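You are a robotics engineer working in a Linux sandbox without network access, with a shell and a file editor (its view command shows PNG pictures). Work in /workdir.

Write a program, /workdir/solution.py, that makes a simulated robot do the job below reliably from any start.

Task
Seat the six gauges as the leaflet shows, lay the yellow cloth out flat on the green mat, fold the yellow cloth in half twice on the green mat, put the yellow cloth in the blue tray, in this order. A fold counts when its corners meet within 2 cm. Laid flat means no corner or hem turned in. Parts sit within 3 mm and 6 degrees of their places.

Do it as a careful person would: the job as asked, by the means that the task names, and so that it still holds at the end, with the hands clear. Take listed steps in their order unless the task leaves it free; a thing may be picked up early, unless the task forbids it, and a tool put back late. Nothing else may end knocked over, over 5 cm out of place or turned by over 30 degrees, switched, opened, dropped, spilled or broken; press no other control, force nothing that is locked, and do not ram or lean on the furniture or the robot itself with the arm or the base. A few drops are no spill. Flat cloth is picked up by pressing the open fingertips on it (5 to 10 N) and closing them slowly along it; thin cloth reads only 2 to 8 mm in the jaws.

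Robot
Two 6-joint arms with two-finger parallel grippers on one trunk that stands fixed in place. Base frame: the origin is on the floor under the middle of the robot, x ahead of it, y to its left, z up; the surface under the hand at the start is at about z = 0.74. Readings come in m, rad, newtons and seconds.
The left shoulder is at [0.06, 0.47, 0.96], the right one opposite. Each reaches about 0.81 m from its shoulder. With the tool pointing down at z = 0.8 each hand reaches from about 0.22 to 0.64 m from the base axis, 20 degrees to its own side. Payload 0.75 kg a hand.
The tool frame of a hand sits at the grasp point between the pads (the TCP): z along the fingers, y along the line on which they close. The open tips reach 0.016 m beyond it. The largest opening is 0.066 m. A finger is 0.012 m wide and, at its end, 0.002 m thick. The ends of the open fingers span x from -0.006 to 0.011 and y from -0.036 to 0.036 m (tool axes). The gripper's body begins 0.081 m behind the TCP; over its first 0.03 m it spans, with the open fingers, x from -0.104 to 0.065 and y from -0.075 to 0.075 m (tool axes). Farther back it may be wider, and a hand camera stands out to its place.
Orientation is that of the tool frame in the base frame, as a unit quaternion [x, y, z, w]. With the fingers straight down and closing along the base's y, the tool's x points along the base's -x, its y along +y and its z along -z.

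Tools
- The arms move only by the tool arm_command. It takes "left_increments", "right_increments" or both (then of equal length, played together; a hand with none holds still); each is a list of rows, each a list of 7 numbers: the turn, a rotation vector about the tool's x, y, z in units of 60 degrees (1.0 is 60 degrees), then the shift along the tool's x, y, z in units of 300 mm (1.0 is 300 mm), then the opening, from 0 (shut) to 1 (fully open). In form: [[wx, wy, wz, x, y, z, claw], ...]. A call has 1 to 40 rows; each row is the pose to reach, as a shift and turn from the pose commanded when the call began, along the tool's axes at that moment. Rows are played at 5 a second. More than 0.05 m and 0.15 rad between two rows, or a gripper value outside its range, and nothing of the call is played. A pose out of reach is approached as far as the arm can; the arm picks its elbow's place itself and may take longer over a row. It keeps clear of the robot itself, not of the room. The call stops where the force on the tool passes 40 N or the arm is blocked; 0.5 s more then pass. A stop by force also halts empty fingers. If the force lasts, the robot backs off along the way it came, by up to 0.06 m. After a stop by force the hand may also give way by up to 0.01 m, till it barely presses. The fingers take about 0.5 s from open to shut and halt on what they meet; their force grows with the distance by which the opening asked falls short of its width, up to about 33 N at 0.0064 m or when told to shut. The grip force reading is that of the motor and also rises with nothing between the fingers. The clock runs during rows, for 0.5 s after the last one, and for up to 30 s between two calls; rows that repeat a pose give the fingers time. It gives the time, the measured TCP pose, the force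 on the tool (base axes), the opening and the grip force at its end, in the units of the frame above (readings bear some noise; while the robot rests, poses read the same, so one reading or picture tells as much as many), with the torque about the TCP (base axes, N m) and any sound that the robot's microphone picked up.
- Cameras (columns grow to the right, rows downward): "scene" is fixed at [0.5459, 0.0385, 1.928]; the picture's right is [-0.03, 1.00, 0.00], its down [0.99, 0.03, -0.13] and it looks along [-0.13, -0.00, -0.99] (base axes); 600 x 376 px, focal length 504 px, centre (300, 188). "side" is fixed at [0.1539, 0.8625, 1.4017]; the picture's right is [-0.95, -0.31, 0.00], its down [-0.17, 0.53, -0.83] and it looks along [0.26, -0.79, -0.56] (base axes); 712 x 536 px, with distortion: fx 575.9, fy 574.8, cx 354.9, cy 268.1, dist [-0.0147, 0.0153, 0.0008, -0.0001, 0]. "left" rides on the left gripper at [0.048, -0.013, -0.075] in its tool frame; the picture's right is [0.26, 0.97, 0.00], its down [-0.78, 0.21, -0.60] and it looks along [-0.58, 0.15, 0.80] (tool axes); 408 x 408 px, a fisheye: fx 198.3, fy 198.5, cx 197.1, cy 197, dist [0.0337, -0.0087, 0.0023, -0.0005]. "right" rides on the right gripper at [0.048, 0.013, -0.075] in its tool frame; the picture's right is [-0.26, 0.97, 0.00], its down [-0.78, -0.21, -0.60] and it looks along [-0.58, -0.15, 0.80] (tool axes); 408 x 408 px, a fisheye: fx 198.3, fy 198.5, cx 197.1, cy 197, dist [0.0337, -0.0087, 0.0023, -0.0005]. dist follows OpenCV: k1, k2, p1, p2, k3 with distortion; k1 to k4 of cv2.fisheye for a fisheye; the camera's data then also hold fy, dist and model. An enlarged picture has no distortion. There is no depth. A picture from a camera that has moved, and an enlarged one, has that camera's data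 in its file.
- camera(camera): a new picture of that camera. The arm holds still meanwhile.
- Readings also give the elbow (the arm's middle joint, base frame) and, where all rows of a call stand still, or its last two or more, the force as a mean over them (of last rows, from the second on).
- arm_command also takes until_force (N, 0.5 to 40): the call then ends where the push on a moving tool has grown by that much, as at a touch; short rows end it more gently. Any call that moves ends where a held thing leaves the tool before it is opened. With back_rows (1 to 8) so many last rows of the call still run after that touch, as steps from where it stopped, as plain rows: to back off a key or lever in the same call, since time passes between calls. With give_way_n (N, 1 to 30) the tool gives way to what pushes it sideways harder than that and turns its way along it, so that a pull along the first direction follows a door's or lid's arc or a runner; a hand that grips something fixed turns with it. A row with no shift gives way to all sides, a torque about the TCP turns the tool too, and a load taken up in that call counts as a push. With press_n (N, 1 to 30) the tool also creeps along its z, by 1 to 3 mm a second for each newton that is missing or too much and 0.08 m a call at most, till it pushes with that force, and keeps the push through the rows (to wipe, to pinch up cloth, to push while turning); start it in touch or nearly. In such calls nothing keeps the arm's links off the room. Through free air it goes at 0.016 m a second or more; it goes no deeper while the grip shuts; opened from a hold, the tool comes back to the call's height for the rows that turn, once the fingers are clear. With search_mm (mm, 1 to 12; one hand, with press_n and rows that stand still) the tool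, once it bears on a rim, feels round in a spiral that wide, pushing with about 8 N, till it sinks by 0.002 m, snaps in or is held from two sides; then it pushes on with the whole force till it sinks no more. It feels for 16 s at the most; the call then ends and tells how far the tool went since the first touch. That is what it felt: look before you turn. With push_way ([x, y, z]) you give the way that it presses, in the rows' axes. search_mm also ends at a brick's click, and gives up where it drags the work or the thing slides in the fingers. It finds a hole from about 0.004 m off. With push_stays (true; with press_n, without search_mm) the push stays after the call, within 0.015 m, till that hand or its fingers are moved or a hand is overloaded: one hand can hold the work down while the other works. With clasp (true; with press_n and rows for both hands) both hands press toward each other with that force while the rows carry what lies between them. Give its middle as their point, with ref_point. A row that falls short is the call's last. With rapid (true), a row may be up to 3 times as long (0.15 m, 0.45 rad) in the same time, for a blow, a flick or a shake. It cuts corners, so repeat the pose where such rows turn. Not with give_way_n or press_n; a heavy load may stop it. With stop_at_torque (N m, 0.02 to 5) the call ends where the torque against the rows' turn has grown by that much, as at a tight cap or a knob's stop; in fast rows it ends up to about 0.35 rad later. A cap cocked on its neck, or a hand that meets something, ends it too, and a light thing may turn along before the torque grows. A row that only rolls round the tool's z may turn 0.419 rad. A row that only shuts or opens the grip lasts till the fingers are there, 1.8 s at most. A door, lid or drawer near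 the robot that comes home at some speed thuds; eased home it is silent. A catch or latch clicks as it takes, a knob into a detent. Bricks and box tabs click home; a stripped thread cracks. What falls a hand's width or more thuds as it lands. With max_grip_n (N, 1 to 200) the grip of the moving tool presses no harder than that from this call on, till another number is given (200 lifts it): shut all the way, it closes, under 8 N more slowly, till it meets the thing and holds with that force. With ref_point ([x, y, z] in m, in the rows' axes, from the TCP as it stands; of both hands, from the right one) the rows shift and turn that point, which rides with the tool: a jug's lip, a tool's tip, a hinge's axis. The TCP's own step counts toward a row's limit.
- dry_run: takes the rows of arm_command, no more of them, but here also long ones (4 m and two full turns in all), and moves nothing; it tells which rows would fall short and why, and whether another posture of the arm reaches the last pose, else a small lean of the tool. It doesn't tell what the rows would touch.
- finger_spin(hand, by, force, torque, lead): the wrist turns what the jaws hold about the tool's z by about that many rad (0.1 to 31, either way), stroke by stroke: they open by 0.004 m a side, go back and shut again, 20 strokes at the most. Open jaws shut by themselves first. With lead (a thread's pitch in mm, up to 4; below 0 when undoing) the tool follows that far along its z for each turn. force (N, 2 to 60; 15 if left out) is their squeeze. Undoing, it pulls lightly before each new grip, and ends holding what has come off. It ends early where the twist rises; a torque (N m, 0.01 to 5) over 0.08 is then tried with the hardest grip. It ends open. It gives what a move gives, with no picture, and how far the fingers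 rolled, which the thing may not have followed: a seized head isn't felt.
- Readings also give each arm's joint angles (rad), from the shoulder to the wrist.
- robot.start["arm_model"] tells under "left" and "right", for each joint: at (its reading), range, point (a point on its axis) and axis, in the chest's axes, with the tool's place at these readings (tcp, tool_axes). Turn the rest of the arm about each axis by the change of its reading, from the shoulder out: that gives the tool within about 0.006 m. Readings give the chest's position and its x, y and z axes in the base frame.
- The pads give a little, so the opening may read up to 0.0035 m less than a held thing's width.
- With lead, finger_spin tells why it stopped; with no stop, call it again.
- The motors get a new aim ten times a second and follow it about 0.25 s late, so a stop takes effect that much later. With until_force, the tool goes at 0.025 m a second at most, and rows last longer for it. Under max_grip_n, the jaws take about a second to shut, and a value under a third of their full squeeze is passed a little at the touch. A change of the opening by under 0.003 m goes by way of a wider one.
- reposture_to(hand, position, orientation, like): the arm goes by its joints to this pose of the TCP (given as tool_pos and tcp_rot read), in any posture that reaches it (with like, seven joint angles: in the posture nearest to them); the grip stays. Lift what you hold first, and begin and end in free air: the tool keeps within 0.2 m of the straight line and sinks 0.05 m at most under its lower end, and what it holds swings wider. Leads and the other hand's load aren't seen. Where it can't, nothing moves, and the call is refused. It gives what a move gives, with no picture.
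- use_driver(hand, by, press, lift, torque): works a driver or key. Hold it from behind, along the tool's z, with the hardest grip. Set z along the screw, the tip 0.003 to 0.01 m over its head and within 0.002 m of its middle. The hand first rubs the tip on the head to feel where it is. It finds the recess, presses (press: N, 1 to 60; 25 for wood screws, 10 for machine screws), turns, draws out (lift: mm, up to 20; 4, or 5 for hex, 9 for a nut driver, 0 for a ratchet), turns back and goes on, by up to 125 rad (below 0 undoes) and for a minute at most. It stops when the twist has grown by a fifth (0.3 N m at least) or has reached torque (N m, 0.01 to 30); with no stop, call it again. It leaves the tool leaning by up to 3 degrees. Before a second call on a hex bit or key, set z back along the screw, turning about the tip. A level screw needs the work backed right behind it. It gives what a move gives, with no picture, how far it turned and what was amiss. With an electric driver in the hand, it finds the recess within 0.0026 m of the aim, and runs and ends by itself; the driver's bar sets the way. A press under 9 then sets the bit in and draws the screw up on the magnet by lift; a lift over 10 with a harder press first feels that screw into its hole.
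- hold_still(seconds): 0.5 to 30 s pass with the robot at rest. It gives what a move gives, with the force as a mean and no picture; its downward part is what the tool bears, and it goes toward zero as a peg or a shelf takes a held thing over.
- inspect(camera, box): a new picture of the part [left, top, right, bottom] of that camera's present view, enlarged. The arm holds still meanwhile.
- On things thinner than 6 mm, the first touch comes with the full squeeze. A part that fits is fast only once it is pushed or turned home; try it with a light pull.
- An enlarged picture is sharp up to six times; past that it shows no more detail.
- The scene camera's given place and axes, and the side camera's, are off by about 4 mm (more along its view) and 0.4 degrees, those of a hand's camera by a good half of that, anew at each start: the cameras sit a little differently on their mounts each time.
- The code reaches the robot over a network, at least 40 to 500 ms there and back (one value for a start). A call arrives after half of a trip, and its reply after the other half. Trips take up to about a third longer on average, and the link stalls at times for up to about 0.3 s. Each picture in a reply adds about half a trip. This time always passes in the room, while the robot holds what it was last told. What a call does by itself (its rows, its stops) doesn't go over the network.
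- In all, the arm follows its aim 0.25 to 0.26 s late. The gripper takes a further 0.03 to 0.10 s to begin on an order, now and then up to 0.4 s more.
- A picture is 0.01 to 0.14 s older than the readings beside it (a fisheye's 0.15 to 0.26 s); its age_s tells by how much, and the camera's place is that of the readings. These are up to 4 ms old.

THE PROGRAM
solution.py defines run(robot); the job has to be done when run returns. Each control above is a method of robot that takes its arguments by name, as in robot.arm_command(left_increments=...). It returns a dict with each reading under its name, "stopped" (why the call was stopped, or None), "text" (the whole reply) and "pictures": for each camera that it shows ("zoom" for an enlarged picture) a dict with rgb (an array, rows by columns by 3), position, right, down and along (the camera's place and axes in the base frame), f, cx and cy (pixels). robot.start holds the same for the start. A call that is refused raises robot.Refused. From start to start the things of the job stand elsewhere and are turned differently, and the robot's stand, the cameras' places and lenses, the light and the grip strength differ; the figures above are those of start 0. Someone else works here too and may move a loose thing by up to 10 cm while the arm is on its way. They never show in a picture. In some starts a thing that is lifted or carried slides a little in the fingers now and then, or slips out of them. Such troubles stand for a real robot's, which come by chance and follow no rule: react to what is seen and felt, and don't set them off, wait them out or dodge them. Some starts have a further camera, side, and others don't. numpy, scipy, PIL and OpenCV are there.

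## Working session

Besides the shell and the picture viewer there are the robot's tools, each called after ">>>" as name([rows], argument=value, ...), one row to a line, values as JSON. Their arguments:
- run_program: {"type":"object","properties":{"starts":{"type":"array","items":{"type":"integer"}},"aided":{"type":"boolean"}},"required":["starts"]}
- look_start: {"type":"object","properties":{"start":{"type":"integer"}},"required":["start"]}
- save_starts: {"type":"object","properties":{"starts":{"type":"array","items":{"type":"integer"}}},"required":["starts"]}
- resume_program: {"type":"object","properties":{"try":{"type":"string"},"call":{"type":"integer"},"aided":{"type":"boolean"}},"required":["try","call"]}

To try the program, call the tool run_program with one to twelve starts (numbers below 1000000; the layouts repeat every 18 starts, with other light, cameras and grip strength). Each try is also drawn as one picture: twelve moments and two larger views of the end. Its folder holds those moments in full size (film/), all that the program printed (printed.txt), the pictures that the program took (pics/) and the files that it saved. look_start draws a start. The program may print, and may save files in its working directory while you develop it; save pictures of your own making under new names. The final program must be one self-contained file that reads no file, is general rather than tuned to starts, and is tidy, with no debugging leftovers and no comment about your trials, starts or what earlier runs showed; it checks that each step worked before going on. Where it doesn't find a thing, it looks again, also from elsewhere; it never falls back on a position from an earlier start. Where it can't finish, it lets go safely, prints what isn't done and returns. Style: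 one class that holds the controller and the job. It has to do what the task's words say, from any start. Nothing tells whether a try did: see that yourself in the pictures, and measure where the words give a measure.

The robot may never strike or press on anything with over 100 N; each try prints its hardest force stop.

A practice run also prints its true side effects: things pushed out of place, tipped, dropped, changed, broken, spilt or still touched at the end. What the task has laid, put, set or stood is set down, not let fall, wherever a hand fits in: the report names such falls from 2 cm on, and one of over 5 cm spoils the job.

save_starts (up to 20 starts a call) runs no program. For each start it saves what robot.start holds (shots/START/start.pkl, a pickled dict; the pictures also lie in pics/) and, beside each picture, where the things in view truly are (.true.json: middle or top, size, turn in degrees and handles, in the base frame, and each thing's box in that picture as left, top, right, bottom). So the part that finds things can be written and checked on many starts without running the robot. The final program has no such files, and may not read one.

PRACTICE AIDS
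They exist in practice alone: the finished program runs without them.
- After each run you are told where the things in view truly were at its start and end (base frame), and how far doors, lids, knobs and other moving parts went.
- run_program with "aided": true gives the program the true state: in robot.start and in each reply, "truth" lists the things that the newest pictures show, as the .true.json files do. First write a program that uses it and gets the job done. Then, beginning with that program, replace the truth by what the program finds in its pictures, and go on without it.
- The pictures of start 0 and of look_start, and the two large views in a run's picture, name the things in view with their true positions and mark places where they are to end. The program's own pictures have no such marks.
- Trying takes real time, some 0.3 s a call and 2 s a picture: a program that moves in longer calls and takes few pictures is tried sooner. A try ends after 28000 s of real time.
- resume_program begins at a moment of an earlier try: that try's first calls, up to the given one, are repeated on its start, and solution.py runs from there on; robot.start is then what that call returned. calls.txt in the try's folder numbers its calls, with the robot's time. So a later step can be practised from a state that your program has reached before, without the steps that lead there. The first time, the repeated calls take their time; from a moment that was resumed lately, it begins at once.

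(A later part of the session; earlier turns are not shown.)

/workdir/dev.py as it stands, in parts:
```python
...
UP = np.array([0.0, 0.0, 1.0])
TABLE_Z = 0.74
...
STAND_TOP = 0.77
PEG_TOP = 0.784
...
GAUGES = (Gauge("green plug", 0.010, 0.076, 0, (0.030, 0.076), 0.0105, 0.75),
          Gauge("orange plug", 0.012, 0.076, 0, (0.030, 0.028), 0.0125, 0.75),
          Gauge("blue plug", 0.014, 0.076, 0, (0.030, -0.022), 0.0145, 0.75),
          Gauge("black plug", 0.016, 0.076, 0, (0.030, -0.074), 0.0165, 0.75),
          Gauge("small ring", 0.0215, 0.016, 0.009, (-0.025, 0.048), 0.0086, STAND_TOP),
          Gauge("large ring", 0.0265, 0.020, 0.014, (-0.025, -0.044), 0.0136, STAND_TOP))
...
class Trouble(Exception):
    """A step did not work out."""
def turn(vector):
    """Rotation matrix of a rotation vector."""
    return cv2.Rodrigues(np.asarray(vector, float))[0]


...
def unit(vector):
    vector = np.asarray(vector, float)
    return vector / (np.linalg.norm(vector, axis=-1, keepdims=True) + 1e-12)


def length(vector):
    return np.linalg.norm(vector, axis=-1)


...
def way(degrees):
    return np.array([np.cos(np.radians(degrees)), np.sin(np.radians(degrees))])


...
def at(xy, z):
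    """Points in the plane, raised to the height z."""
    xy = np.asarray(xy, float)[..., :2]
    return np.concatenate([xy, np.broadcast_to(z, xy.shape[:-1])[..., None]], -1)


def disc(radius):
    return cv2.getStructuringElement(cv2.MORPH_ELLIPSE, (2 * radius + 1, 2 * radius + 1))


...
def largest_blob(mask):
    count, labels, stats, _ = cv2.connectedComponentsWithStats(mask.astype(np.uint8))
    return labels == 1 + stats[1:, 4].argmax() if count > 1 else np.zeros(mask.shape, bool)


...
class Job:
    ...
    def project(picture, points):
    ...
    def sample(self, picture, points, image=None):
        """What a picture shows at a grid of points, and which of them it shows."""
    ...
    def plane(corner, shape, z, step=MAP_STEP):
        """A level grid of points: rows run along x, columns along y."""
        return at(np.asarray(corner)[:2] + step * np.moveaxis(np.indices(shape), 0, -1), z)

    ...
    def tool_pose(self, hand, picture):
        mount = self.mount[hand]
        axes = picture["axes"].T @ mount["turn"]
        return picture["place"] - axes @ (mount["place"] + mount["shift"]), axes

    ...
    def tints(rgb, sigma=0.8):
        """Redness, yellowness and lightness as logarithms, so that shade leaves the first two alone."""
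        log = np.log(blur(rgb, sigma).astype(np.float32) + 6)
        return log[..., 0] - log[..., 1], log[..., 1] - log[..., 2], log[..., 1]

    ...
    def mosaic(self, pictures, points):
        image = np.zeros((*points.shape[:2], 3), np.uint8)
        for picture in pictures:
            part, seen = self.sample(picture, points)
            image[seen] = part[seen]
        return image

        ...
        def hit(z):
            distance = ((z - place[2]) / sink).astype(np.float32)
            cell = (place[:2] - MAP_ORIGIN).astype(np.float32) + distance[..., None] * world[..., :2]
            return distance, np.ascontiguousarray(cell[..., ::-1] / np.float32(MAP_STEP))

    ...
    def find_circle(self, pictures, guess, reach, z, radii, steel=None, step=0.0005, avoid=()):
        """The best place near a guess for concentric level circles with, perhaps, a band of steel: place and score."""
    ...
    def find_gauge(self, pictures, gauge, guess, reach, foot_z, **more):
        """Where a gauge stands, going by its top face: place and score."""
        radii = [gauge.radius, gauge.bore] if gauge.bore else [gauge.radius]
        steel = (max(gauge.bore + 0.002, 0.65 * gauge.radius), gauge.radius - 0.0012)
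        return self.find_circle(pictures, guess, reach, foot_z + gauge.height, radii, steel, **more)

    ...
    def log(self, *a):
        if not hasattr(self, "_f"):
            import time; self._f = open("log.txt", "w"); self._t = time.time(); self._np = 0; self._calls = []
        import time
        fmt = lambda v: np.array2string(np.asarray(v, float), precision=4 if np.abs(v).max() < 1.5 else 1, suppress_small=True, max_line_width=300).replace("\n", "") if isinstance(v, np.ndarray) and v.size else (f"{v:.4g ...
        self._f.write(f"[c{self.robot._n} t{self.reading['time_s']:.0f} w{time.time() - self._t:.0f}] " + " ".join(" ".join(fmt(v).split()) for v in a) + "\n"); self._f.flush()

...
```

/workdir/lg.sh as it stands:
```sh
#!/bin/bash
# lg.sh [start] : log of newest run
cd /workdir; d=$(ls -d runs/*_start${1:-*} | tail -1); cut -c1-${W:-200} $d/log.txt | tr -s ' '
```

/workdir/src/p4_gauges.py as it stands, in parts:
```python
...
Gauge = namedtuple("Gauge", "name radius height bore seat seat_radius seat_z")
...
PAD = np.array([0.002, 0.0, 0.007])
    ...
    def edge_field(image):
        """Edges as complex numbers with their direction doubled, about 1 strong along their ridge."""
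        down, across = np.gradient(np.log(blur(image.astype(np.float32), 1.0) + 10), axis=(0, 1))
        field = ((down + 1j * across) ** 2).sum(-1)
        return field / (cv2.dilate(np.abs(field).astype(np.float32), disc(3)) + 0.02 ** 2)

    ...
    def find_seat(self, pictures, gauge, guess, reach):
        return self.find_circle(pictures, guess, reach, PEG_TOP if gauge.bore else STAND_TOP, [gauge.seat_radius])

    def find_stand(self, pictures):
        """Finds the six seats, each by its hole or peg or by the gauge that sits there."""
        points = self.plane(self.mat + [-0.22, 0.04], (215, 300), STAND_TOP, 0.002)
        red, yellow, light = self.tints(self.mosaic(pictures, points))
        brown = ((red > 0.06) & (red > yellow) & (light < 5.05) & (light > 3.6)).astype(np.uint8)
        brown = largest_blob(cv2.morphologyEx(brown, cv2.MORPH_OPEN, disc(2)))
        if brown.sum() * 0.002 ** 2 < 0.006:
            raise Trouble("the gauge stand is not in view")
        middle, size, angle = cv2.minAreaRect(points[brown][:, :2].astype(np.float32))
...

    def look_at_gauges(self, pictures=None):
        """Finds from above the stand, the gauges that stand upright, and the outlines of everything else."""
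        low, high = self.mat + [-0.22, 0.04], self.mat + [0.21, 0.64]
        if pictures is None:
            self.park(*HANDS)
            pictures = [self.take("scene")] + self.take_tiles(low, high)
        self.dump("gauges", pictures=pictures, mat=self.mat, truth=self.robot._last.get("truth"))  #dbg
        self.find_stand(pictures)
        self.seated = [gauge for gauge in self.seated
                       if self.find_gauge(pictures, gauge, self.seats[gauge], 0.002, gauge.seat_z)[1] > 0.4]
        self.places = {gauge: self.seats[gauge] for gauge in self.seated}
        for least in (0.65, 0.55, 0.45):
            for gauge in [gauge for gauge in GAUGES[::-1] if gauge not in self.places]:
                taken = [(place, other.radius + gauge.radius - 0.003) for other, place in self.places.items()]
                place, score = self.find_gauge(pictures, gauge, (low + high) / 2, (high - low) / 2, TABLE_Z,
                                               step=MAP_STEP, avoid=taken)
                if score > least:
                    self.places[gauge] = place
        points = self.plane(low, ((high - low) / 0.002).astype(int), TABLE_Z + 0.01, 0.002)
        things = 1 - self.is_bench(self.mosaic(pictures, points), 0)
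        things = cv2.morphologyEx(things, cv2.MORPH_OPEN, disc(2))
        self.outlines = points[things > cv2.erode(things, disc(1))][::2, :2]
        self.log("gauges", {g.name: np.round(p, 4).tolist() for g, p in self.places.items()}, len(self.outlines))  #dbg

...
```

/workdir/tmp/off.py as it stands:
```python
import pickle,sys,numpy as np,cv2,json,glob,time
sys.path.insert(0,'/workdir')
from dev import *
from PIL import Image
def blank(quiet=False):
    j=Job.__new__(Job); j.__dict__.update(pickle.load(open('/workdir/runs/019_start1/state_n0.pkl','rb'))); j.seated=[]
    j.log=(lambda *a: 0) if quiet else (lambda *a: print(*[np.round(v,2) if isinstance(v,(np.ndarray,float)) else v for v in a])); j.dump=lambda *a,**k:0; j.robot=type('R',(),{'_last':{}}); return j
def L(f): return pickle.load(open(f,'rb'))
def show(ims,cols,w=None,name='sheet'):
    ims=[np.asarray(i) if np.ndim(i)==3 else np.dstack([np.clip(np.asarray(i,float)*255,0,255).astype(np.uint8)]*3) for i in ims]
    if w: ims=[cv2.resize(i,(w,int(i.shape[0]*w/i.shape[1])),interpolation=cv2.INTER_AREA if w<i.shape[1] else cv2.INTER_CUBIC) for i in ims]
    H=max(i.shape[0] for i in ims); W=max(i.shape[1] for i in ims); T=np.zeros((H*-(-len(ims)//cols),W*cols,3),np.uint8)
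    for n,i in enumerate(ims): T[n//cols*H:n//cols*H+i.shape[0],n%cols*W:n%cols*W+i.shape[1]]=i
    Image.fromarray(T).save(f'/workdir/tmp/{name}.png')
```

```bash
cd /workdir && W=420 ./lg.sh | grep -E "SEATED|check|GRIP|hover [a-z]|search|TROUBLE|stop" | cut -c1-420
```

```text
[c22 t28 w29] hover green plug [-0.4659 0.0453] 0.7296
[c27 t35 w33] GRIP green plug 0.0188 [23.4 -0. 72.4] [-0.4387 -1.0974 -0.0651]
[c36 t65 w64] mv 3 l:[0.673,0.381,0.842] e[10.6,-0.2,-11.1] F[-23,1,8] w17.0 g28.6 {'press_n': 6, 'search_mm': 4, 'push_way': [0.3090169943749474, 0.0, 0.9510565162951535]} the left tool went since the first touch: [0.003, 0.0001, -0.0039]
[c36 t65 w64] SEATED green plug [14.9 -1.2 16. ] [-0.7 -3.3 -0.1]
[c39 t68 w67] check green plug [-3.4 3.3] 0.001362
[c41 t72 w71] hover orange plug [0.0328 0.2256] 0.6463
[c48 t82 w77] GRIP orange plug 0.0228 [31.5 0.3 68.8] [0.1563 0.2257 0.504 ]
[c60 t115 w105] mv 3 l:[0.655,0.328,0.841] e[-5.5,-4.5,-11.9] F[6,1,10] w20.4 g28.9 {'press_n': 6, 'search_mm': 4, 'push_way': [0.43837114678907735, 0.0, 0.898794046299167]} the left tool went since the first touch: [-0.0083, -0.0043, -0.0049]
[c60 t115 w105] SEATED orange plug [-3.6 -3.7 15.2] [ 0.5704 -1.4187 0.9759]
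[c63 t118 w108] check orange plug [-3.5 0.6] 2.203e-18
[c65 t122 w111] hover blue plug [ 0.3002 -0.4062] 0.6854
[c74 t134 w118] GRIP blue plug 0.0264 [48.8 -0.3 57.9] [ 1.8 -0.8 2.2]
[c81 t163 w141] mv 3 l:[0.666,0.269,0.842] e[5.4,-12.6,-10.6] F[18,-11,8] w24.4 g29.2 {'press_n': 6, 'search_mm': 4, 'push_way': [0.6691306063588582, 0.0, 0.7431448254773942]} the left tool went since the first touch: [-0.0038, -0.0089, -0.0042]
[c81 t163 w141] SEATED blue plug [ 11.8 -14.6 16.8] [-1.8 -4.9 4.2]
[c84 t166 w145] check blue plug [-19.5 -19.5] 0
[c86 t170 w149] hover black plug [ 0.1026 -0.231 ] 0.5246
[c94 t181 w155] GRIP black plug 0.031 [48.5 -0.7 58.5] [ 8. -11.5 6.2]
[c103 t194 w167] mv 2 l:[0.658,0.215,0.86] e[-2.6,-15.7,7.1] F[-13,9,-1] w28.4 g29.2 stopped in row 2 (left hand): the force on the tool passed its limit at 40 N (the readings are from after the stop); the commanded pose is now the measured one
[c104 t211 w184] mv 3 l:[0.663,0.216,0.855] e[5.3,0.7,-4.7] F[-14,6,7] w28.4 g29.1 {'press_n': 6, 'search_mm': 4, 'push_way': [0.6691306063588582, 0.0, 0.7431448254773942]} the left tool went since the first touch: [0.0048, 0.0029, -0.0036]
[c104 t211 w184] SEATED black plug [ 3.5 -16.9 29.4] [-1.3 -0.6 -3.4]
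[c107 t214 w188] check black plug [3.4 3.3] 0.01342
[c109 t218 w192] hover small ring [-0.7069 -0.1111] 0.6829
[c116 t227 w198] GRIP small ring 0.0426 [ 5.9 -1. 18.2] [-2.3 0.2 0.8]
[c129 t246 w218] mv 3 l:[0.61,0.352,0.802] e[1.4,-0.9,-8.2] F[5,-1,3] w42.6 g29.6 {'press_n': 6, 'search_mm': 4, 'push_way': [0.24192189559966773, 0.0, 0.9702957262759965]} the left tool went since the first touch: [-0.0008, 0.0004, -0.0063] stopped in row 3 (left hand): it sank and bears again, or is held from two sides; the commanded pose is now the measured one
[c129 t246 w218] SEATED small ring [ 1.7 -1. 12.8] [-0.1838 -0.8823 0.0615]
[c132 t249 w223] check small ring [ 3.3 -3. ] 0.174
[c134 t252 w225] hover large ring [-0.6267 -0.0614] 0.6857
[c139 t260 w230] GRIP large ring 0.0524 [ 4.4 -0.5 19.7] [-1.2462 0.087 0.3777]
[c148 t286 w258] mv 3 l:[0.608,0.261,0.791] e[0.0,-0.1,-19.8] F[-9,4,1] w52.4 g28.9 {'press_n': 6, 'search_mm': 4, 'push_way': [0.24192189559966773, 0.0, 0.9702957262759965]} the left tool went since the first touch: [-0.007, 0.0025, -0.0138] stopped in row 3 (left hand): it sank and bears again, or is held from two sides; the commanded pose is now the measured one
[c148 t286 w258] SEATED large ring [ 0.5486 -0.3572 1.2026] [-0.6931 -1.4921 -0.2267]
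[c151 t289 w263] check large ring [-0.7763 0.4809] 0.6062
```

```bash
cd /workdir && cat > tmp/g7.py <<'E'
from off import *
j=blank(); ims=[]
for f in sorted(glob.glob('runs/021*/d_*_above.pkl')):
    D=L(f); p=D['picture']; place,axes=D['tool']; g=[g for g in GAUGES if g.name==D['gauge']][0]
    im=cv2.resize(p['rgb'],None,fx=3,fy=3,interpolation=cv2.INTER_CUBIC)
    th=np.linspace(0,6.283,24); C=np.c_[np.cos(th),np.sin(th),0*th]; foot=place+axes@D['foot']
    for c,r,col in ((foot,g.radius,(255,0,0)),(foot+UP*g.height,g.radius,(255,0,0)),(at(D['seat'],PEG_TOP if g.bore else STAND_TOP),g.seat_radius,(0,255,0))):
        for q in j.project(p,c+r*C): cv2.circle(im,tuple((q*3+1).astype(int).tolist()),1,col,-1)
    ims.append(im[330:880,330:880])
show(ims,3,500)
E
python3 tmp/g7.py
```

```text
(no output)
```

View /workdir/tmp/sheet.png

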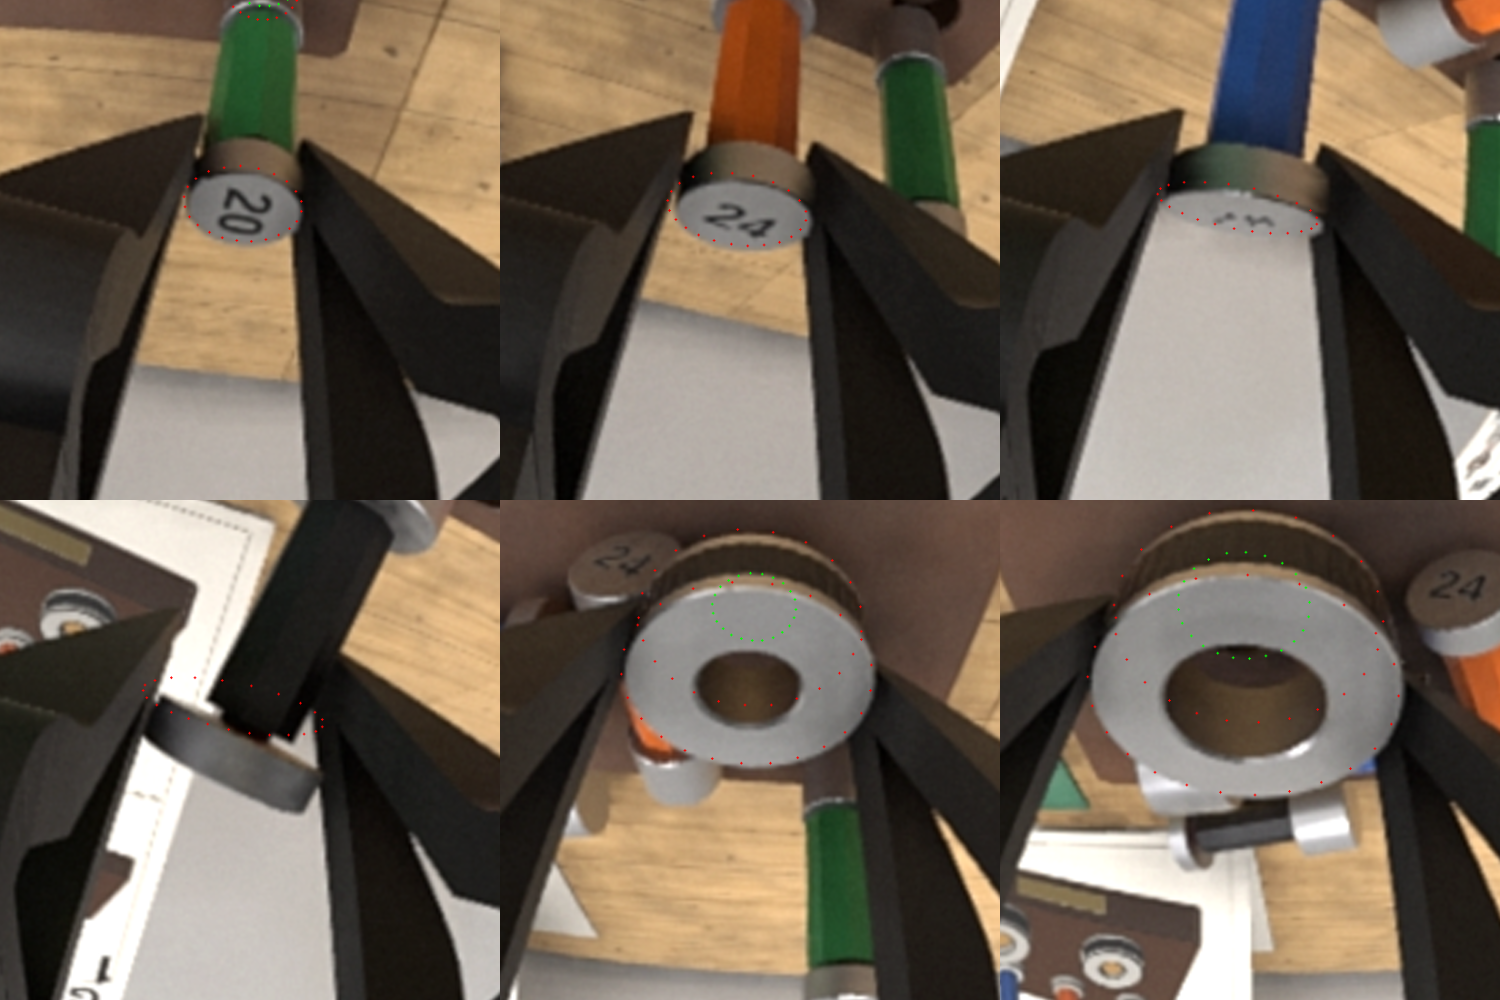

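```bash
cd /workdir && cat > tmp/g7.py <<'E'
from off import *
j=blank(); ims=[]
for k in ('carry','above'):
  for f in sorted(glob.glob(f'runs/021*/d_*_{k}.pkl'))[:4]:
    D=L(f); p=D['picture']; place,axes=D['tool']; g=[g for g in GAUGES if g.name==D['gauge']][0]
    im=cv2.resize(p['rgb'],None,fx=4,fy=4,interpolation=cv2.INTER_CUBIC)
    th=np.linspace(0,6.283,24); C=np.c_[np.cos(th),np.sin(th),0*th]; foot=place+axes@D['foot']
    for c,r,col in ((foot,g.radius,(255,0,0)),(foot+UP*0.022,g.radius,(255,0,255)),(at(D['seat'],PEG_TOP if g.bore else STAND_TOP),g.seat_radius,(0,255,0))):
        for q in j.project(p,c+r*C): cv2.circle(im,tuple((q*4+1.5).astype(int).tolist()),1,col,-1)
    u,v=(j.project(p,foot)*4).astype(int); ims.append(im[max(0,v-150):v+230,u-170:u+170])
show(ims,4)
E
python3 tmp/g7.py;  W=200 ./lg.sh | sed -n '/plan blue/,/plan small/p' | grep -v dump | cut -c1-130
```

```text
[c63 t118 w108] plan blue plug 22.99 42 -38.47 22.77
[c64 t122 w110] mv 9 l:[0.529,0.393,0.857] e[-4.8,-8.2,-3.8] F[-3,0,4] w44.4 g0.2
[c65 t122 w111] locate left 0.82 [-0.319 -0.0647 -0.2128] [-0.1353 0.1138 -0.0155]
[c65 t122 w111] hover blue plug [ 0.3002 -0.4062] 0.6854
[c66 t124 w112] mv 3 l:[0.53,0.393,0.84] e[-3.8,-7.3,-3.3] F[-1,1,5] w44.4 g0.0
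[c67 t125 w113] mv 2 l:[0.535,0.399,0.841] e[1.3,-1.1,-2.7] F[-10,-1,5] w44.4 g0.1
[c68 t126 w113] mv 2 l:[0.535,0.401,0.84] e[0.5,-0.1,-4.0] F[10,1,-6] w44.4 g0.1
[c69 t128 w114] mv 2 l:[0.531,0.4,0.84] e[-3.0,-0.1,-3.9] F[6,-2,-8] w44.4 g0.1
[c70 t129 w115] mv 4 l:[0.533,0.4,0.813] e[-0.9,-0.3,-2.4] F[-3,1,5] w44.4 g0.1
[c71 t130 w116] mv 2 l:[0.534,0.401,0.813] e[-0.4,0.6,-2.6] F[7,0,-5] w44.4 g0.1
[c72 t131 w116] mv 2 l:[0.533,0.401,0.813] e[-1.0,0.6,-2.9] F[7,0,-8] w44.4 g0.0
[c73 t133 w117] mv 2 l:[0.535,0.4,0.816] e[0.7,-0.2,0.1] F[-1,0,-8] w44.4 g0.1
[c74 t134 w118] mv 1 l:[0.537,0.4,0.818] e[2.5,-0.9,2.3] F[0,0,-1] w26.4 g28.6
[c74 t134 w118] GRIP blue plug 0.0264 [48.8 -0.3 57.9] [ 1.8 -0.8 2.2]
[c75 t138 w121] mv 16 l:[0.668,0.29,0.88] e[7.2,8.3,4.8] F[-2,2,3] w26.4 g28.7
[c76 t138 w122] locate left 0.7 [0.5 0.3 2.1] [-0.1488 0.309 -0.1741]
[c77 t140 w123] mv 3 l:[0.668,0.29,0.859] e[7.8,7.6,6.1] F[4,-1,4] w26.4 g29.9
[c78 t141 w124] mv 2 l:[0.661,0.283,0.845] e[-0.1,1.2,-7.9] F[22,-12,-7] w26.4 g28.9
[c79 t142 w125] mv 2 l:[0.66,0.282,0.852] e[-0.3,0.4,-0.3] F[8,-2,-9] w26.4 g29.1
[c80 t142 w126] locate left 0.58 [-0.1316 0.3022 0.2172] [-0.2972 0.0648 -0.1245]
[c81 t163 w141] mv 3 l:[0.666,0.269,0.842] e[5.4,-12.6,-10.6] F[18,-11,8] w24.4 g29.2 {'press_n': 6, 'search_mm': 4, 'push_way': [
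[c81 t163 w141] SEATED blue plug [ 11.8 -14.6 16.8] [-1.8 -4.9 4.2]
[c82 t164 w143] mv 1 l:[0.661,0.271,0.832] e[-0.1,-10.9,-20.4] F[1,-1,5] w42.2 g0.2
[c83 t166 w144] mv 6 l:[0.652,0.276,0.863] e[-8.5,-6.5,-50.0] F[-2,1,-8] w42.2 g0.1
[c84 t166 w145] locate left 0.63 [ 0.2671 -0.02 -0.0904] [-0.1623 -0.0105 -0.0054]
[c84 t166 w145] check blue plug [-19.5 -19.5] 0
[c84 t166 w145] plan black plug 30.51 42 -57.46 8.391
[c85 t170 w148] mv 13 l:[0.463,0.25,0.851] e[-0.5,-12.3,-9.3] F[-2,-1,4] w48.2 g0.1
[c86 t170 w149] locate left 0.8 [-0.1697 0.234 -0.4801] [-0.0555 -0.0779 -0.0001]
[c86 t170 w149] hover black plug [ 0.1026 -0.231 ] 0.5246
[c87 t172 w149] mv 3 l:[0.463,0.25,0.837] e[0.1,-12.2,-7.0] F[3,0,5] w48.2 g0.0
[c88 t174 w150] mv 2 l:[0.456,0.265,0.837] e[-7.7,3.2,-6.2] F[2,-1,-9] w48.2 g0.0
[c89 t175 w151] mv 2 l:[0.463,0.262,0.845] e[-0.2,0.2,1.6] F[-10,2,3] w48.2 g0.1
[c90 t176 w152] mv 4 l:[0.473,0.256,0.818] e[9.6,-6.2,2.2] F[2,1,4] w48.2 g0.0
[c91 t178 w152] mv 2 l:[0.459,0.262,0.811] e[-4.3,-0.2,-4.2] F[8,-5,-7] w48.2 g0.1
[c92 t179 w153] mv 2 l:[0.462,0.264,0.813] e[-1.7,1.9,-2.9] F[-2,-1,-7] w48.2 g0.1
[c93 t180 w154] mv 2 l:[0.464,0.262,0.816] e[0.7,0.3,0.4] F[2,1,-6] w48.2 g0.2
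[c94 t181 w155] mv 1 l:[0.472,0.251,0.822] e[8.7,-11.2,6.6] F[-2,3,-5] w31.0 g29.7
[c94 t181 w155] GRIP black plug 0.031 [48.5 -0.7 58.5] [ 8. -11.5 6.2]
[c95 t185 w158] mv 16 l:[0.673,0.253,0.882] e[13.1,22.5,6.2] F[4,-1,4] w31.0 g28.7
[c96 t185 w159] locate left 0.78 [0.4752 0.2155 0.7759] [-0.0966 -0.0502 -0.0083]
[c97 t187 w160] mv 3 l:[0.677,0.253,0.874] e[16.8,22.4,20.6] F[6,-3,9] w31.0 g29.2
[c98 t188 w161] mv 2 l:[0.668,0.236,0.87] e[8.0,5.6,17.4] F[18,-6,8] w31.0 g29.0
[c99 t189 w162] mv 2 l:[0.666,0.233,0.87] e[6.3,2.2,17.5] F[-10,14,19] w31.0 g29.4
[c100 t191 w163] mv 2 l:[0.665,0.229,0.869] e[5.2,-1.1,16.5] F[-7,10,27] w31.2 g28.7
[c101 t192 w165] mv 2 l:[0.658,0.215,0.86] e[-2.0,-15.5,6.9] F[6,0,32] w28.4 g29.2
[c102 t192 w166] locate left 0.71 [-0.6568 -0.7766 -0.2407] [ 0.0931 -0.0158 0.2068]
[c103 t194 w167] mv 2 l:[0.658,0.215,0.86] e[-2.6,-15.7,7.1] F[-13,9,-1] w28.4 g29.2 stopped in row 2 (left hand): the force on th
[c104 t211 w184] mv 3 l:[0.663,0.216,0.855] e[5.3,0.7,-4.7] F[-14,6,7] w28.4 g29.1 {'press_n': 6, 'search_mm': 4, 'push_way': [0.6
[c104 t211 w184] SEATED black plug [ 3.5 -16.9 29.4] [-1.3 -0.6 -3.4]
[c105 t212 w185] mv 1 l:[0.664,0.224,0.844] e[6.2,9.0,-15.9] F[-1,0,3] w46.2 g0.0
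[c106 t214 w187] mv 6 l:[0.666,0.223,0.906] e[8.5,8.0,-14.4] F[-2,1,-9] w46.2 g0.1
[c107 t214 w188] locate left 0.77 [0.5158 0.1799 0.8338] [0.0861 0.1985 0.0901]
[c107 t214 w188] check black plug [3.4 3.3] 0.01342
[c107 t214 w188] plan small ring 4.2 14 -0.3713 -12.08
```

View /workdir/tmp/sheet.png

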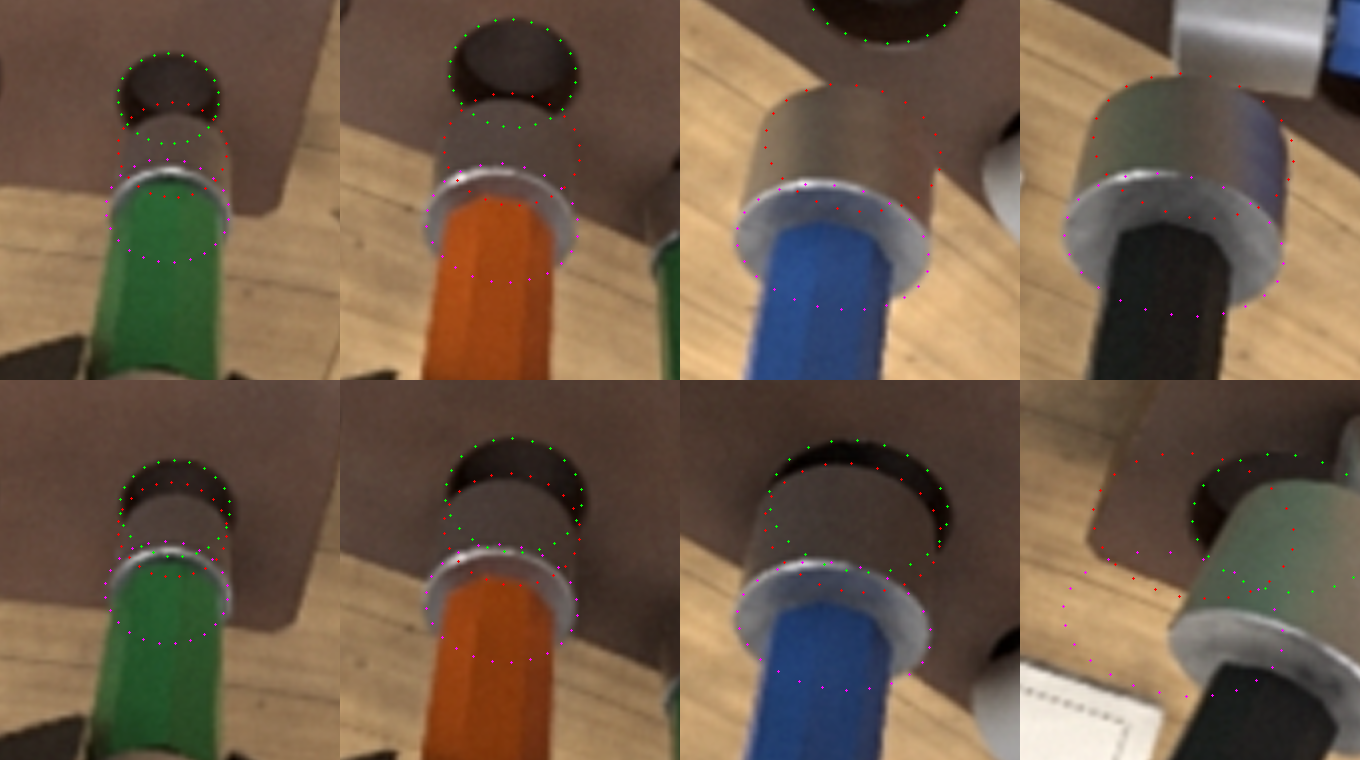

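```bash
cd /workdir && cat > tmp/g8.py <<'E'
from off import *
j=blank(); ims=[]
for f in sorted(glob.glob(f'runs/021*/d_*_hover.pkl'))[:4]:
    D=L(f); p=D['picture']; g=[g for g in GAUGES if g.name==D['gauge']][0]
    c,s=j.find_gauge([p],g,D['foot'][:2],0.004,TABLE_Z)
    out=[]
    for h in (0.02,0.022,0.024):
        c2,s2=j.find_circle([p],c,0.004,TABLE_Z+h,[g.radius-0.0003]); out.append((h,np.round((c2-c)*1e3,2).tolist(),round(s2,2)))
    print(g.name,np.round(c-p['place'][:2],3),round(p['place'][2],3),out)
    px=j.project(p,at(c,0.785)).astype(int); im=cv2.resize(p['rgb'][max(0,px[1]-70):px[1]+70,px[0]-40:px[0]+40],None,fx=4,fy=4,interpolation=cv2.INTER_CUBIC); ims.append(im)
    # profile along the near side
    u=unit(p['place'][:2]-c); zs=np.arange(0.735,0.82,0.0005); P=at(np.tile(c+u*g.radius,(len(zs),1)),zs)[None]
    v=j.sample(p,P)[0][0].astype(float); d=length(np.gradient(v,axis=0)); print([ (round((zs[i]-0.74)*1e3,1),int(d[i])) for i in range(1,len(d)-1) if d[i]>=d[i-1] and d[i]>d[i+1] and d[i]>6])
show(ims,4)
E
python3 tmp/g8.py
```

```text
green plug [ 0.07  -0.012] 0.92 [(0.02, [3.26, -0.51], 0.28), (0.022, [2.63, -0.42], 0.27), (0.024, [1.88, 0.01], 0.27)]
[(np.float64(2.5), 7), (np.float64(25.5), 6), (np.float64(69.0), 19), (np.float64(75.5), 18)]
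orange plug [ 0.042 -0.068] 0.91 [(0.02, [0.28, -0.06], 0.27), (0.022, [0.36, -0.77], 0.27), (0.024, [-0.15, 0.1], 0.29)]
[(np.float64(22.0), 9), (np.float64(23.5), 9), (np.float64(31.0), 8), (np.float64(33.0), 8), (np.float64(69.0), 16), (np.float64(76.0), 27)]
blue plug [ 0.084 -0.039] 0.88 [(0.02, [-0.19, 0.07], 0.39), (0.022, [-1.34, 0.59], 0.42), (0.024, [-2.52, 1.14], 0.43)]
[(np.float64(21.0), 10), (np.float64(22.0), 9), (np.float64(31.5), 11), (np.float64(68.0), 40), (np.float64(75.0), 15), (np.float64(76.0), 30)]
black plug [ 0.066 -0.052] 0.875 [(0.02, [0.35, -0.13], 0.41), (0.022, [-0.6, 0.55], 0.45), (0.024, [-1.53, 1.28], 0.44)]
[(np.float64(21.5), 14), (np.float64(23.0), 21), (np.float64(35.0), 17), (np.float64(68.5), 66), (np.float64(76.5), 16)]
```

View /workdir/tmp/sheet.png

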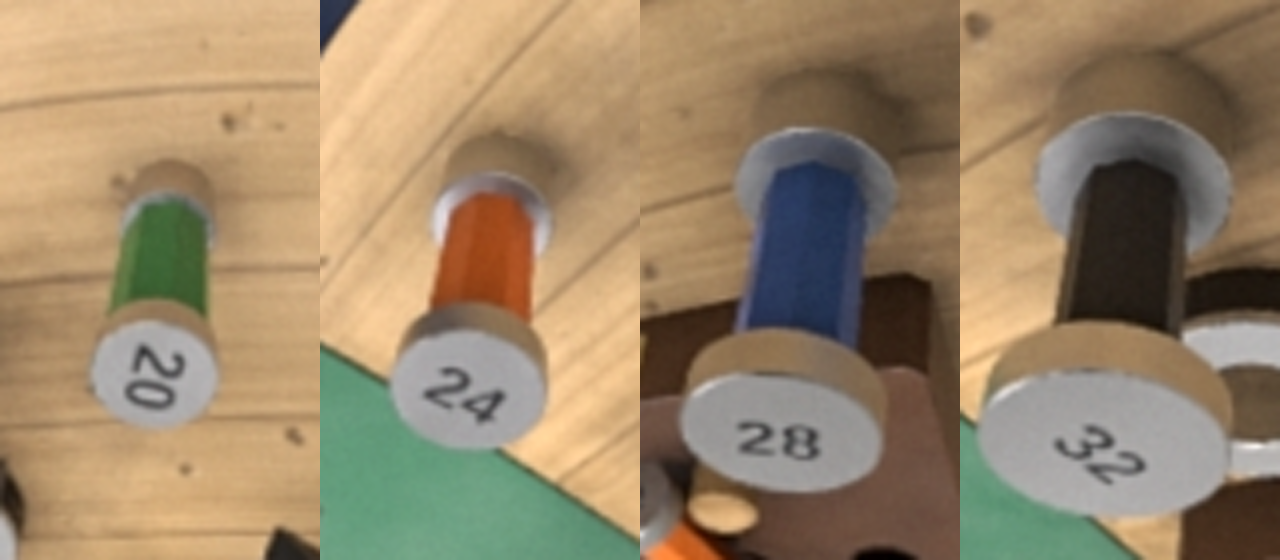

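```bash
cd /workdir && python3 - <<'E'
p='src/p4_gauges.py'; s=open(p).read()
a=s.index('    def find_stand'); b=s.index('    def look_at_gauges')
s=s[:a]+'''    def fit_seats(self, pictures, seats, reach):
        """Fits the stand to its holes and pegs, or to the gauges that sit there: the fit's quality and the seats."""
        layout = np.array([complex(*gauge.seat) for gauge in GAUGES])
        found = [max(self.find_seat(pictures, gauge, seats[gauge], reach),
                     self.find_gauge(pictures, gauge, seats[gauge], reach, gauge.seat_z), key=lambda hit: hit[1])
                 for gauge in GAUGES]
        marks, scores = np.array([complex(*place) for place, _ in found]), np.array([score for _, score in found])
        weights = scores ** 4 + 1e-9
        for _ in range(6):
            shift = np.average(layout, weights=weights), np.average(marks, weights=weights)
            spin = np.exp(1j * np.angle((weights * np.conj(layout - shift[0]) * (marks - shift[1])).sum()))
            fitted = shift[1] + spin * (layout - shift[0])
            weights = scores ** 2 / (1 + (np.abs(fitted - marks) / 0.001) ** 2) + 1e-9
        self.log("seats", weights.mean(), scores, np.abs(fitted - marks) * 1e3)  #dbg
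        return weights.mean(), {gauge: np.array([seat.real, seat.imag]) for gauge, seat in zip(GAUGES, fitted)}

    def find_stand(self, pictures):
        """Finds the brown stand and its six seats."""
        points = self.plane(self.mat + [-0.22, 0.04], (215, 300), STAND_TOP, 0.002)
        red, yellow, light = self.tints(self.mosaic(pictures, points))
        brown = ((red > 0.06) & (red > yellow) & (light < 5.05) & (light > 3.6)).astype(np.uint8)
        brown = largest_blob(cv2.morphologyEx(brown, cv2.MORPH_OPEN, disc(2)))
        if brown.sum() * 0.002 ** 2 < 0.006:
            raise Trouble("the gauge stand is not in view")
        middle, size, angle = cv2.minAreaRect(points[brown][:, :2].astype(np.float32))
        fits = []
        for yaw in angle + 90 * (size[0] > size[1]) + np.array([0, 180]):
            seats = {gauge: middle + gauge.seat @ np.array([way(yaw), way(yaw + 90)]) for gauge in GAUGES}
            fits.append(self.fit_seats(pictures, self.fit_seats(pictures, seats, 0.012)[1], 0.003))
        quality, seats = max(fits, key=lambda fit: fit[0])
        if quality < 0.15:
            raise Trouble("the holes and pegs of the gauge stand are not in view")
        self.seats = seats

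    def fit_held(self, picture, gauge, foot, up):
        """Fits the held gauge's rims to a picture. Its foot and axis, given and returned, are in the tool's axes."""
        place, axes = self.tool_pose("left", picture)
        field = self.edge_field(cv2.resize(picture["rgb"], None, fx=2, fy=2, interpolation=cv2.INTER_CUBIC))
        top = foot + gauge.height * up
        side = unit(np.cross(up, self.mount["left"]["place"] - top))
        front = np.cross(side, up)
        rims = ([(0, gauge.radius, 180), (0, gauge.bore, 180), (gauge.height, gauge.radius, 70)] if gauge.bore else
                [(0, gauge.radius, 180), (0.008, gauge.radius, 60), (0.054, gauge.radius, 110), (gauge.height, gauge.radius, 60)])
        points = np.array([[radius * way(angle + nudge) @ [front, side] - depth * up for nudge in (0, 1)]
                           for depth, radius, arc in rims for angle in range(-arc, arc, 6)])
        along = np.diff(self.project(picture, place + (top + points) @ axes.T), axis=1)[:, 0] @ [1j, 1]
        points, crossing = points[:, 0], -np.conj(along / np.abs(along)) ** 2

        def score(changes):
            moved = top + changes[:, None, :3] + points + np.cross((changes[:, 3:] @ [side, front])[:, None], points)
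            pixels = 2 * self.project(picture, place + moved @ axes.T) + 0.5
            edges = ndimage.map_coordinates(field, [pixels[..., 1], pixels[..., 0]], order=1)
            return (edges * crossing).real.mean(1) - 0.01 * np.log1p((changes / [0.002, 0.001, 0.002, 0.05, 0.03]) ** 2).sum(1)

        change, spans = np.zeros(5), np.array([0.012, 0.002, 0.012, 0.3, 0.15])
        for scale, count in ((1, 49), (0.2, 15), (0.1, 11), (0.04, 11)):
            for pair in ([0, 2], [3, 4], [1, 4], [0, 3], [2, 3])[:2 if scale == 1 else 5]:
                changes = np.tile(change, (count ** 2, 1))
                changes[:, pair] += scale * spans[pair] * list(itertools.product(np.linspace(-1, 1, count), repeat=2))
                change = changes[score(changes).argmax()]
        up = turn(change[3:] @ [side, front]) @ up
        self.log("held", gauge.name, change[:3] * 1e3, np.degrees(change[3:]), score(change[None])[0])  #dbg
        return top + change[:3] - gauge.height * up, up, score(change[None])[0]

'''+s[b:]
open(p,'w').write(s)
E
python3 build.py; cat > tmp/g7.py <<'E'
from off import *
j=blank(); ims=[]; j.mount=L('runs/021_start10/state_g0.pkl')['mount']; S={Gauge(*g):v for g,v in L('runs/021_start10/state_g0.pkl')['seats'].items()}
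for k in ('carry','above'):
  for f in sorted(glob.glob(f'runs/021*/d_*_{k}.pkl')):
    D=L(f); p=D['picture']; place,axes=D['tool']; g=[g for g in GAUGES if g.name==D['gauge']][0]
    top_guess=D['foot']; up=unit((-D['foot']+PAD)*[1,0,1]) if not g.bore else np.array([-np.sin(np.radians(14)),0,-np.cos(np.radians(14))])
    t=time.time(); foot,up,s=j.fit_held(p,g,D['foot'],up); t1=time.time(); q,seats=j.fit_seats([p],S,0.003); print('   ',((foot-D['foot'])*1e3).round(1),((seats[g]-S[g])*1e3).round(2),round(t1-t,2),round(time.time()-t1,2))
    im=cv2.resize(p['rgb'],None,fx=3,fy=3,interpolation=cv2.INTER_CUBIC)
    th=np.linspace(0,6.283,24); e=unit(np.cross(up,[0,1,0])); C=np.outer(np.cos(th),e)+np.outer(np.sin(th),np.cross(up,e))
    for h in (0,0.022,0.068,0.076) if not g.bore else (0,g.height):
        for q in j.project(p,place+(foot+h*up+g.radius*C)@axes.T): cv2.circle(im,tuple(np.round(q*3+1).astype(int).tolist()),1,(255,0,0),-1)
    u,v=(j.project(p,place+axes@(foot+up*g.height*0.6))*3).astype(int); ims.append(im[max(0,v-240):v+200,u-150:u+150])
show(ims[:4]+ims[6:9]+ims[10:11],4)
E
python3 tmp/g7.py | cut -c1-110
```

```text
held green plug [-1.01  0.62 -0.14] [-0.63 -0.36] 0.49
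seats 0.34 [0.52 0.65 0.6  0.56 0.8  0.36] [0.3  0.17 0.07 0.06 0.09 0.91]
    [-0.1  0.9 -0.4] [-0.1   0.59] 0.29 0.06
held orange plug [-0.79  0.37 -1.49] [-0.48  0.96] 0.42
seats 0.29 [0.42 0.55 0.68 0.63 0.78 0.08] [0.44 0.3  0.36 0.39 0.33 2.22]
    [-0.4 -1.  -1.7] [-0.4   0.53] 0.25 0.06
held blue plug [-0.16  0.68 -1.08] [0.34 1.19] 0.49
seats 0.14 [0.4  0.01 0.67 0.2  0.61 0.  ] [1.17 1.52 0.25 0.29 0.36 1.58]
    [-0.7 -0.8 -0.6] [-0.31  0.64] 0.27 0.06
held black plug [-0.7   0.68  0.05] [-0.14  0.95] 0.46
seats 0.06 [0.36 0.05 0.3  0.29 0.33 0.1 ] [0.83 0.86 0.44 0.13 0.54 0.12]
    [-0.7 -0.6  0. ] [-0.74 -0.52] 0.25 0.06
held small ring [ 0.07  0.57 -1.04] [0.77 0.46] 0.54
seats 0.08 [0.05 0.2  0.07 0.   0.07 0.67] [4.170e+00 1.700e-01 5.300e-01 2.967e+01 9.700e-01 2.000e-02]
    [-0.2  0.5 -1. ] [-0.43  1.72] 0.27 0.06
held large ring [ 0.36  0.5  -0.62] [ 0.58 -0.22] 0.56
seats 0.04 [0.44 0.26 0.11 0.17 0.15 0.14] [0.13 2.66 3.4  1.06 2.02 2.36]
    [ 0.2  0.6 -0.6] [-1.29  1.67] 0.26 0.06
held green plug [-0.93  0.55 -0.23] [-0.48 -0.23] 0.51
seats 0.28 [0.47 0.62 0.53 0.49 0.79 0.3 ] [0.4  0.23 0.36 0.37 0.13 1.29]
    [-0.3  0.7 -0.4] [-0.29  0.88] 0.25 0.06
held orange plug [-1.1   0.64 -0.84] [-0.85  1.09] 0.5
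seats 0.26 [0.43 0.45 0.63 0.56 0.81 0.15] [0.64 0.13 0.38 0.18 0.29 0.83]
    [-0.3 -1.  -1.2] [-0.47  0.58] 0.25 0.06
held blue plug [ 0.53  0.56 -2.21] [0.35 1.27] 0.47
seats 0.15 [0.39 0.04 0.4  0.61 0.58 0.3 ] [1.51 1.22 0.96 0.19 0.3  0.06]
    [-0.  -1.  -1.8] [-0.65 -0.19] 0.26 0.06
held black plug [-6.    0.07 -8.  ] [0.72 1.14] 0.01
seats 0.08 [0.31 0.09 0.45 0.22 0.25 0.58] [1.89 1.91 0.99 1.09 1.97 0.2 ]
    [-6.9 -1.3 -7.2] [-0.8  -1.49] 0.25 0.06
held small ring [ 0.07  0.53 -1.04] [0.62 0.76] 0.63
seats 0.08 [0.02 0.22 0.11 0.14 0.15 0.66] [2.66 2.33 1.85 2.7  1.47 0.06]
    [-0.1  0.4 -1. ] [0.99 1.78] 0.3 0.06
held large ring [ 0.4   0.46 -0.81] [ 0.58 -0.55] 0.57
seats 0.03 [0.42 0.18 0.08 0.14 0.2  0.11] [0.08 0.66 1.13 3.32 4.22 4.27]
    [ 0.2  0.7 -0.8] [-0.21  1.62] 0.28 0.06
```

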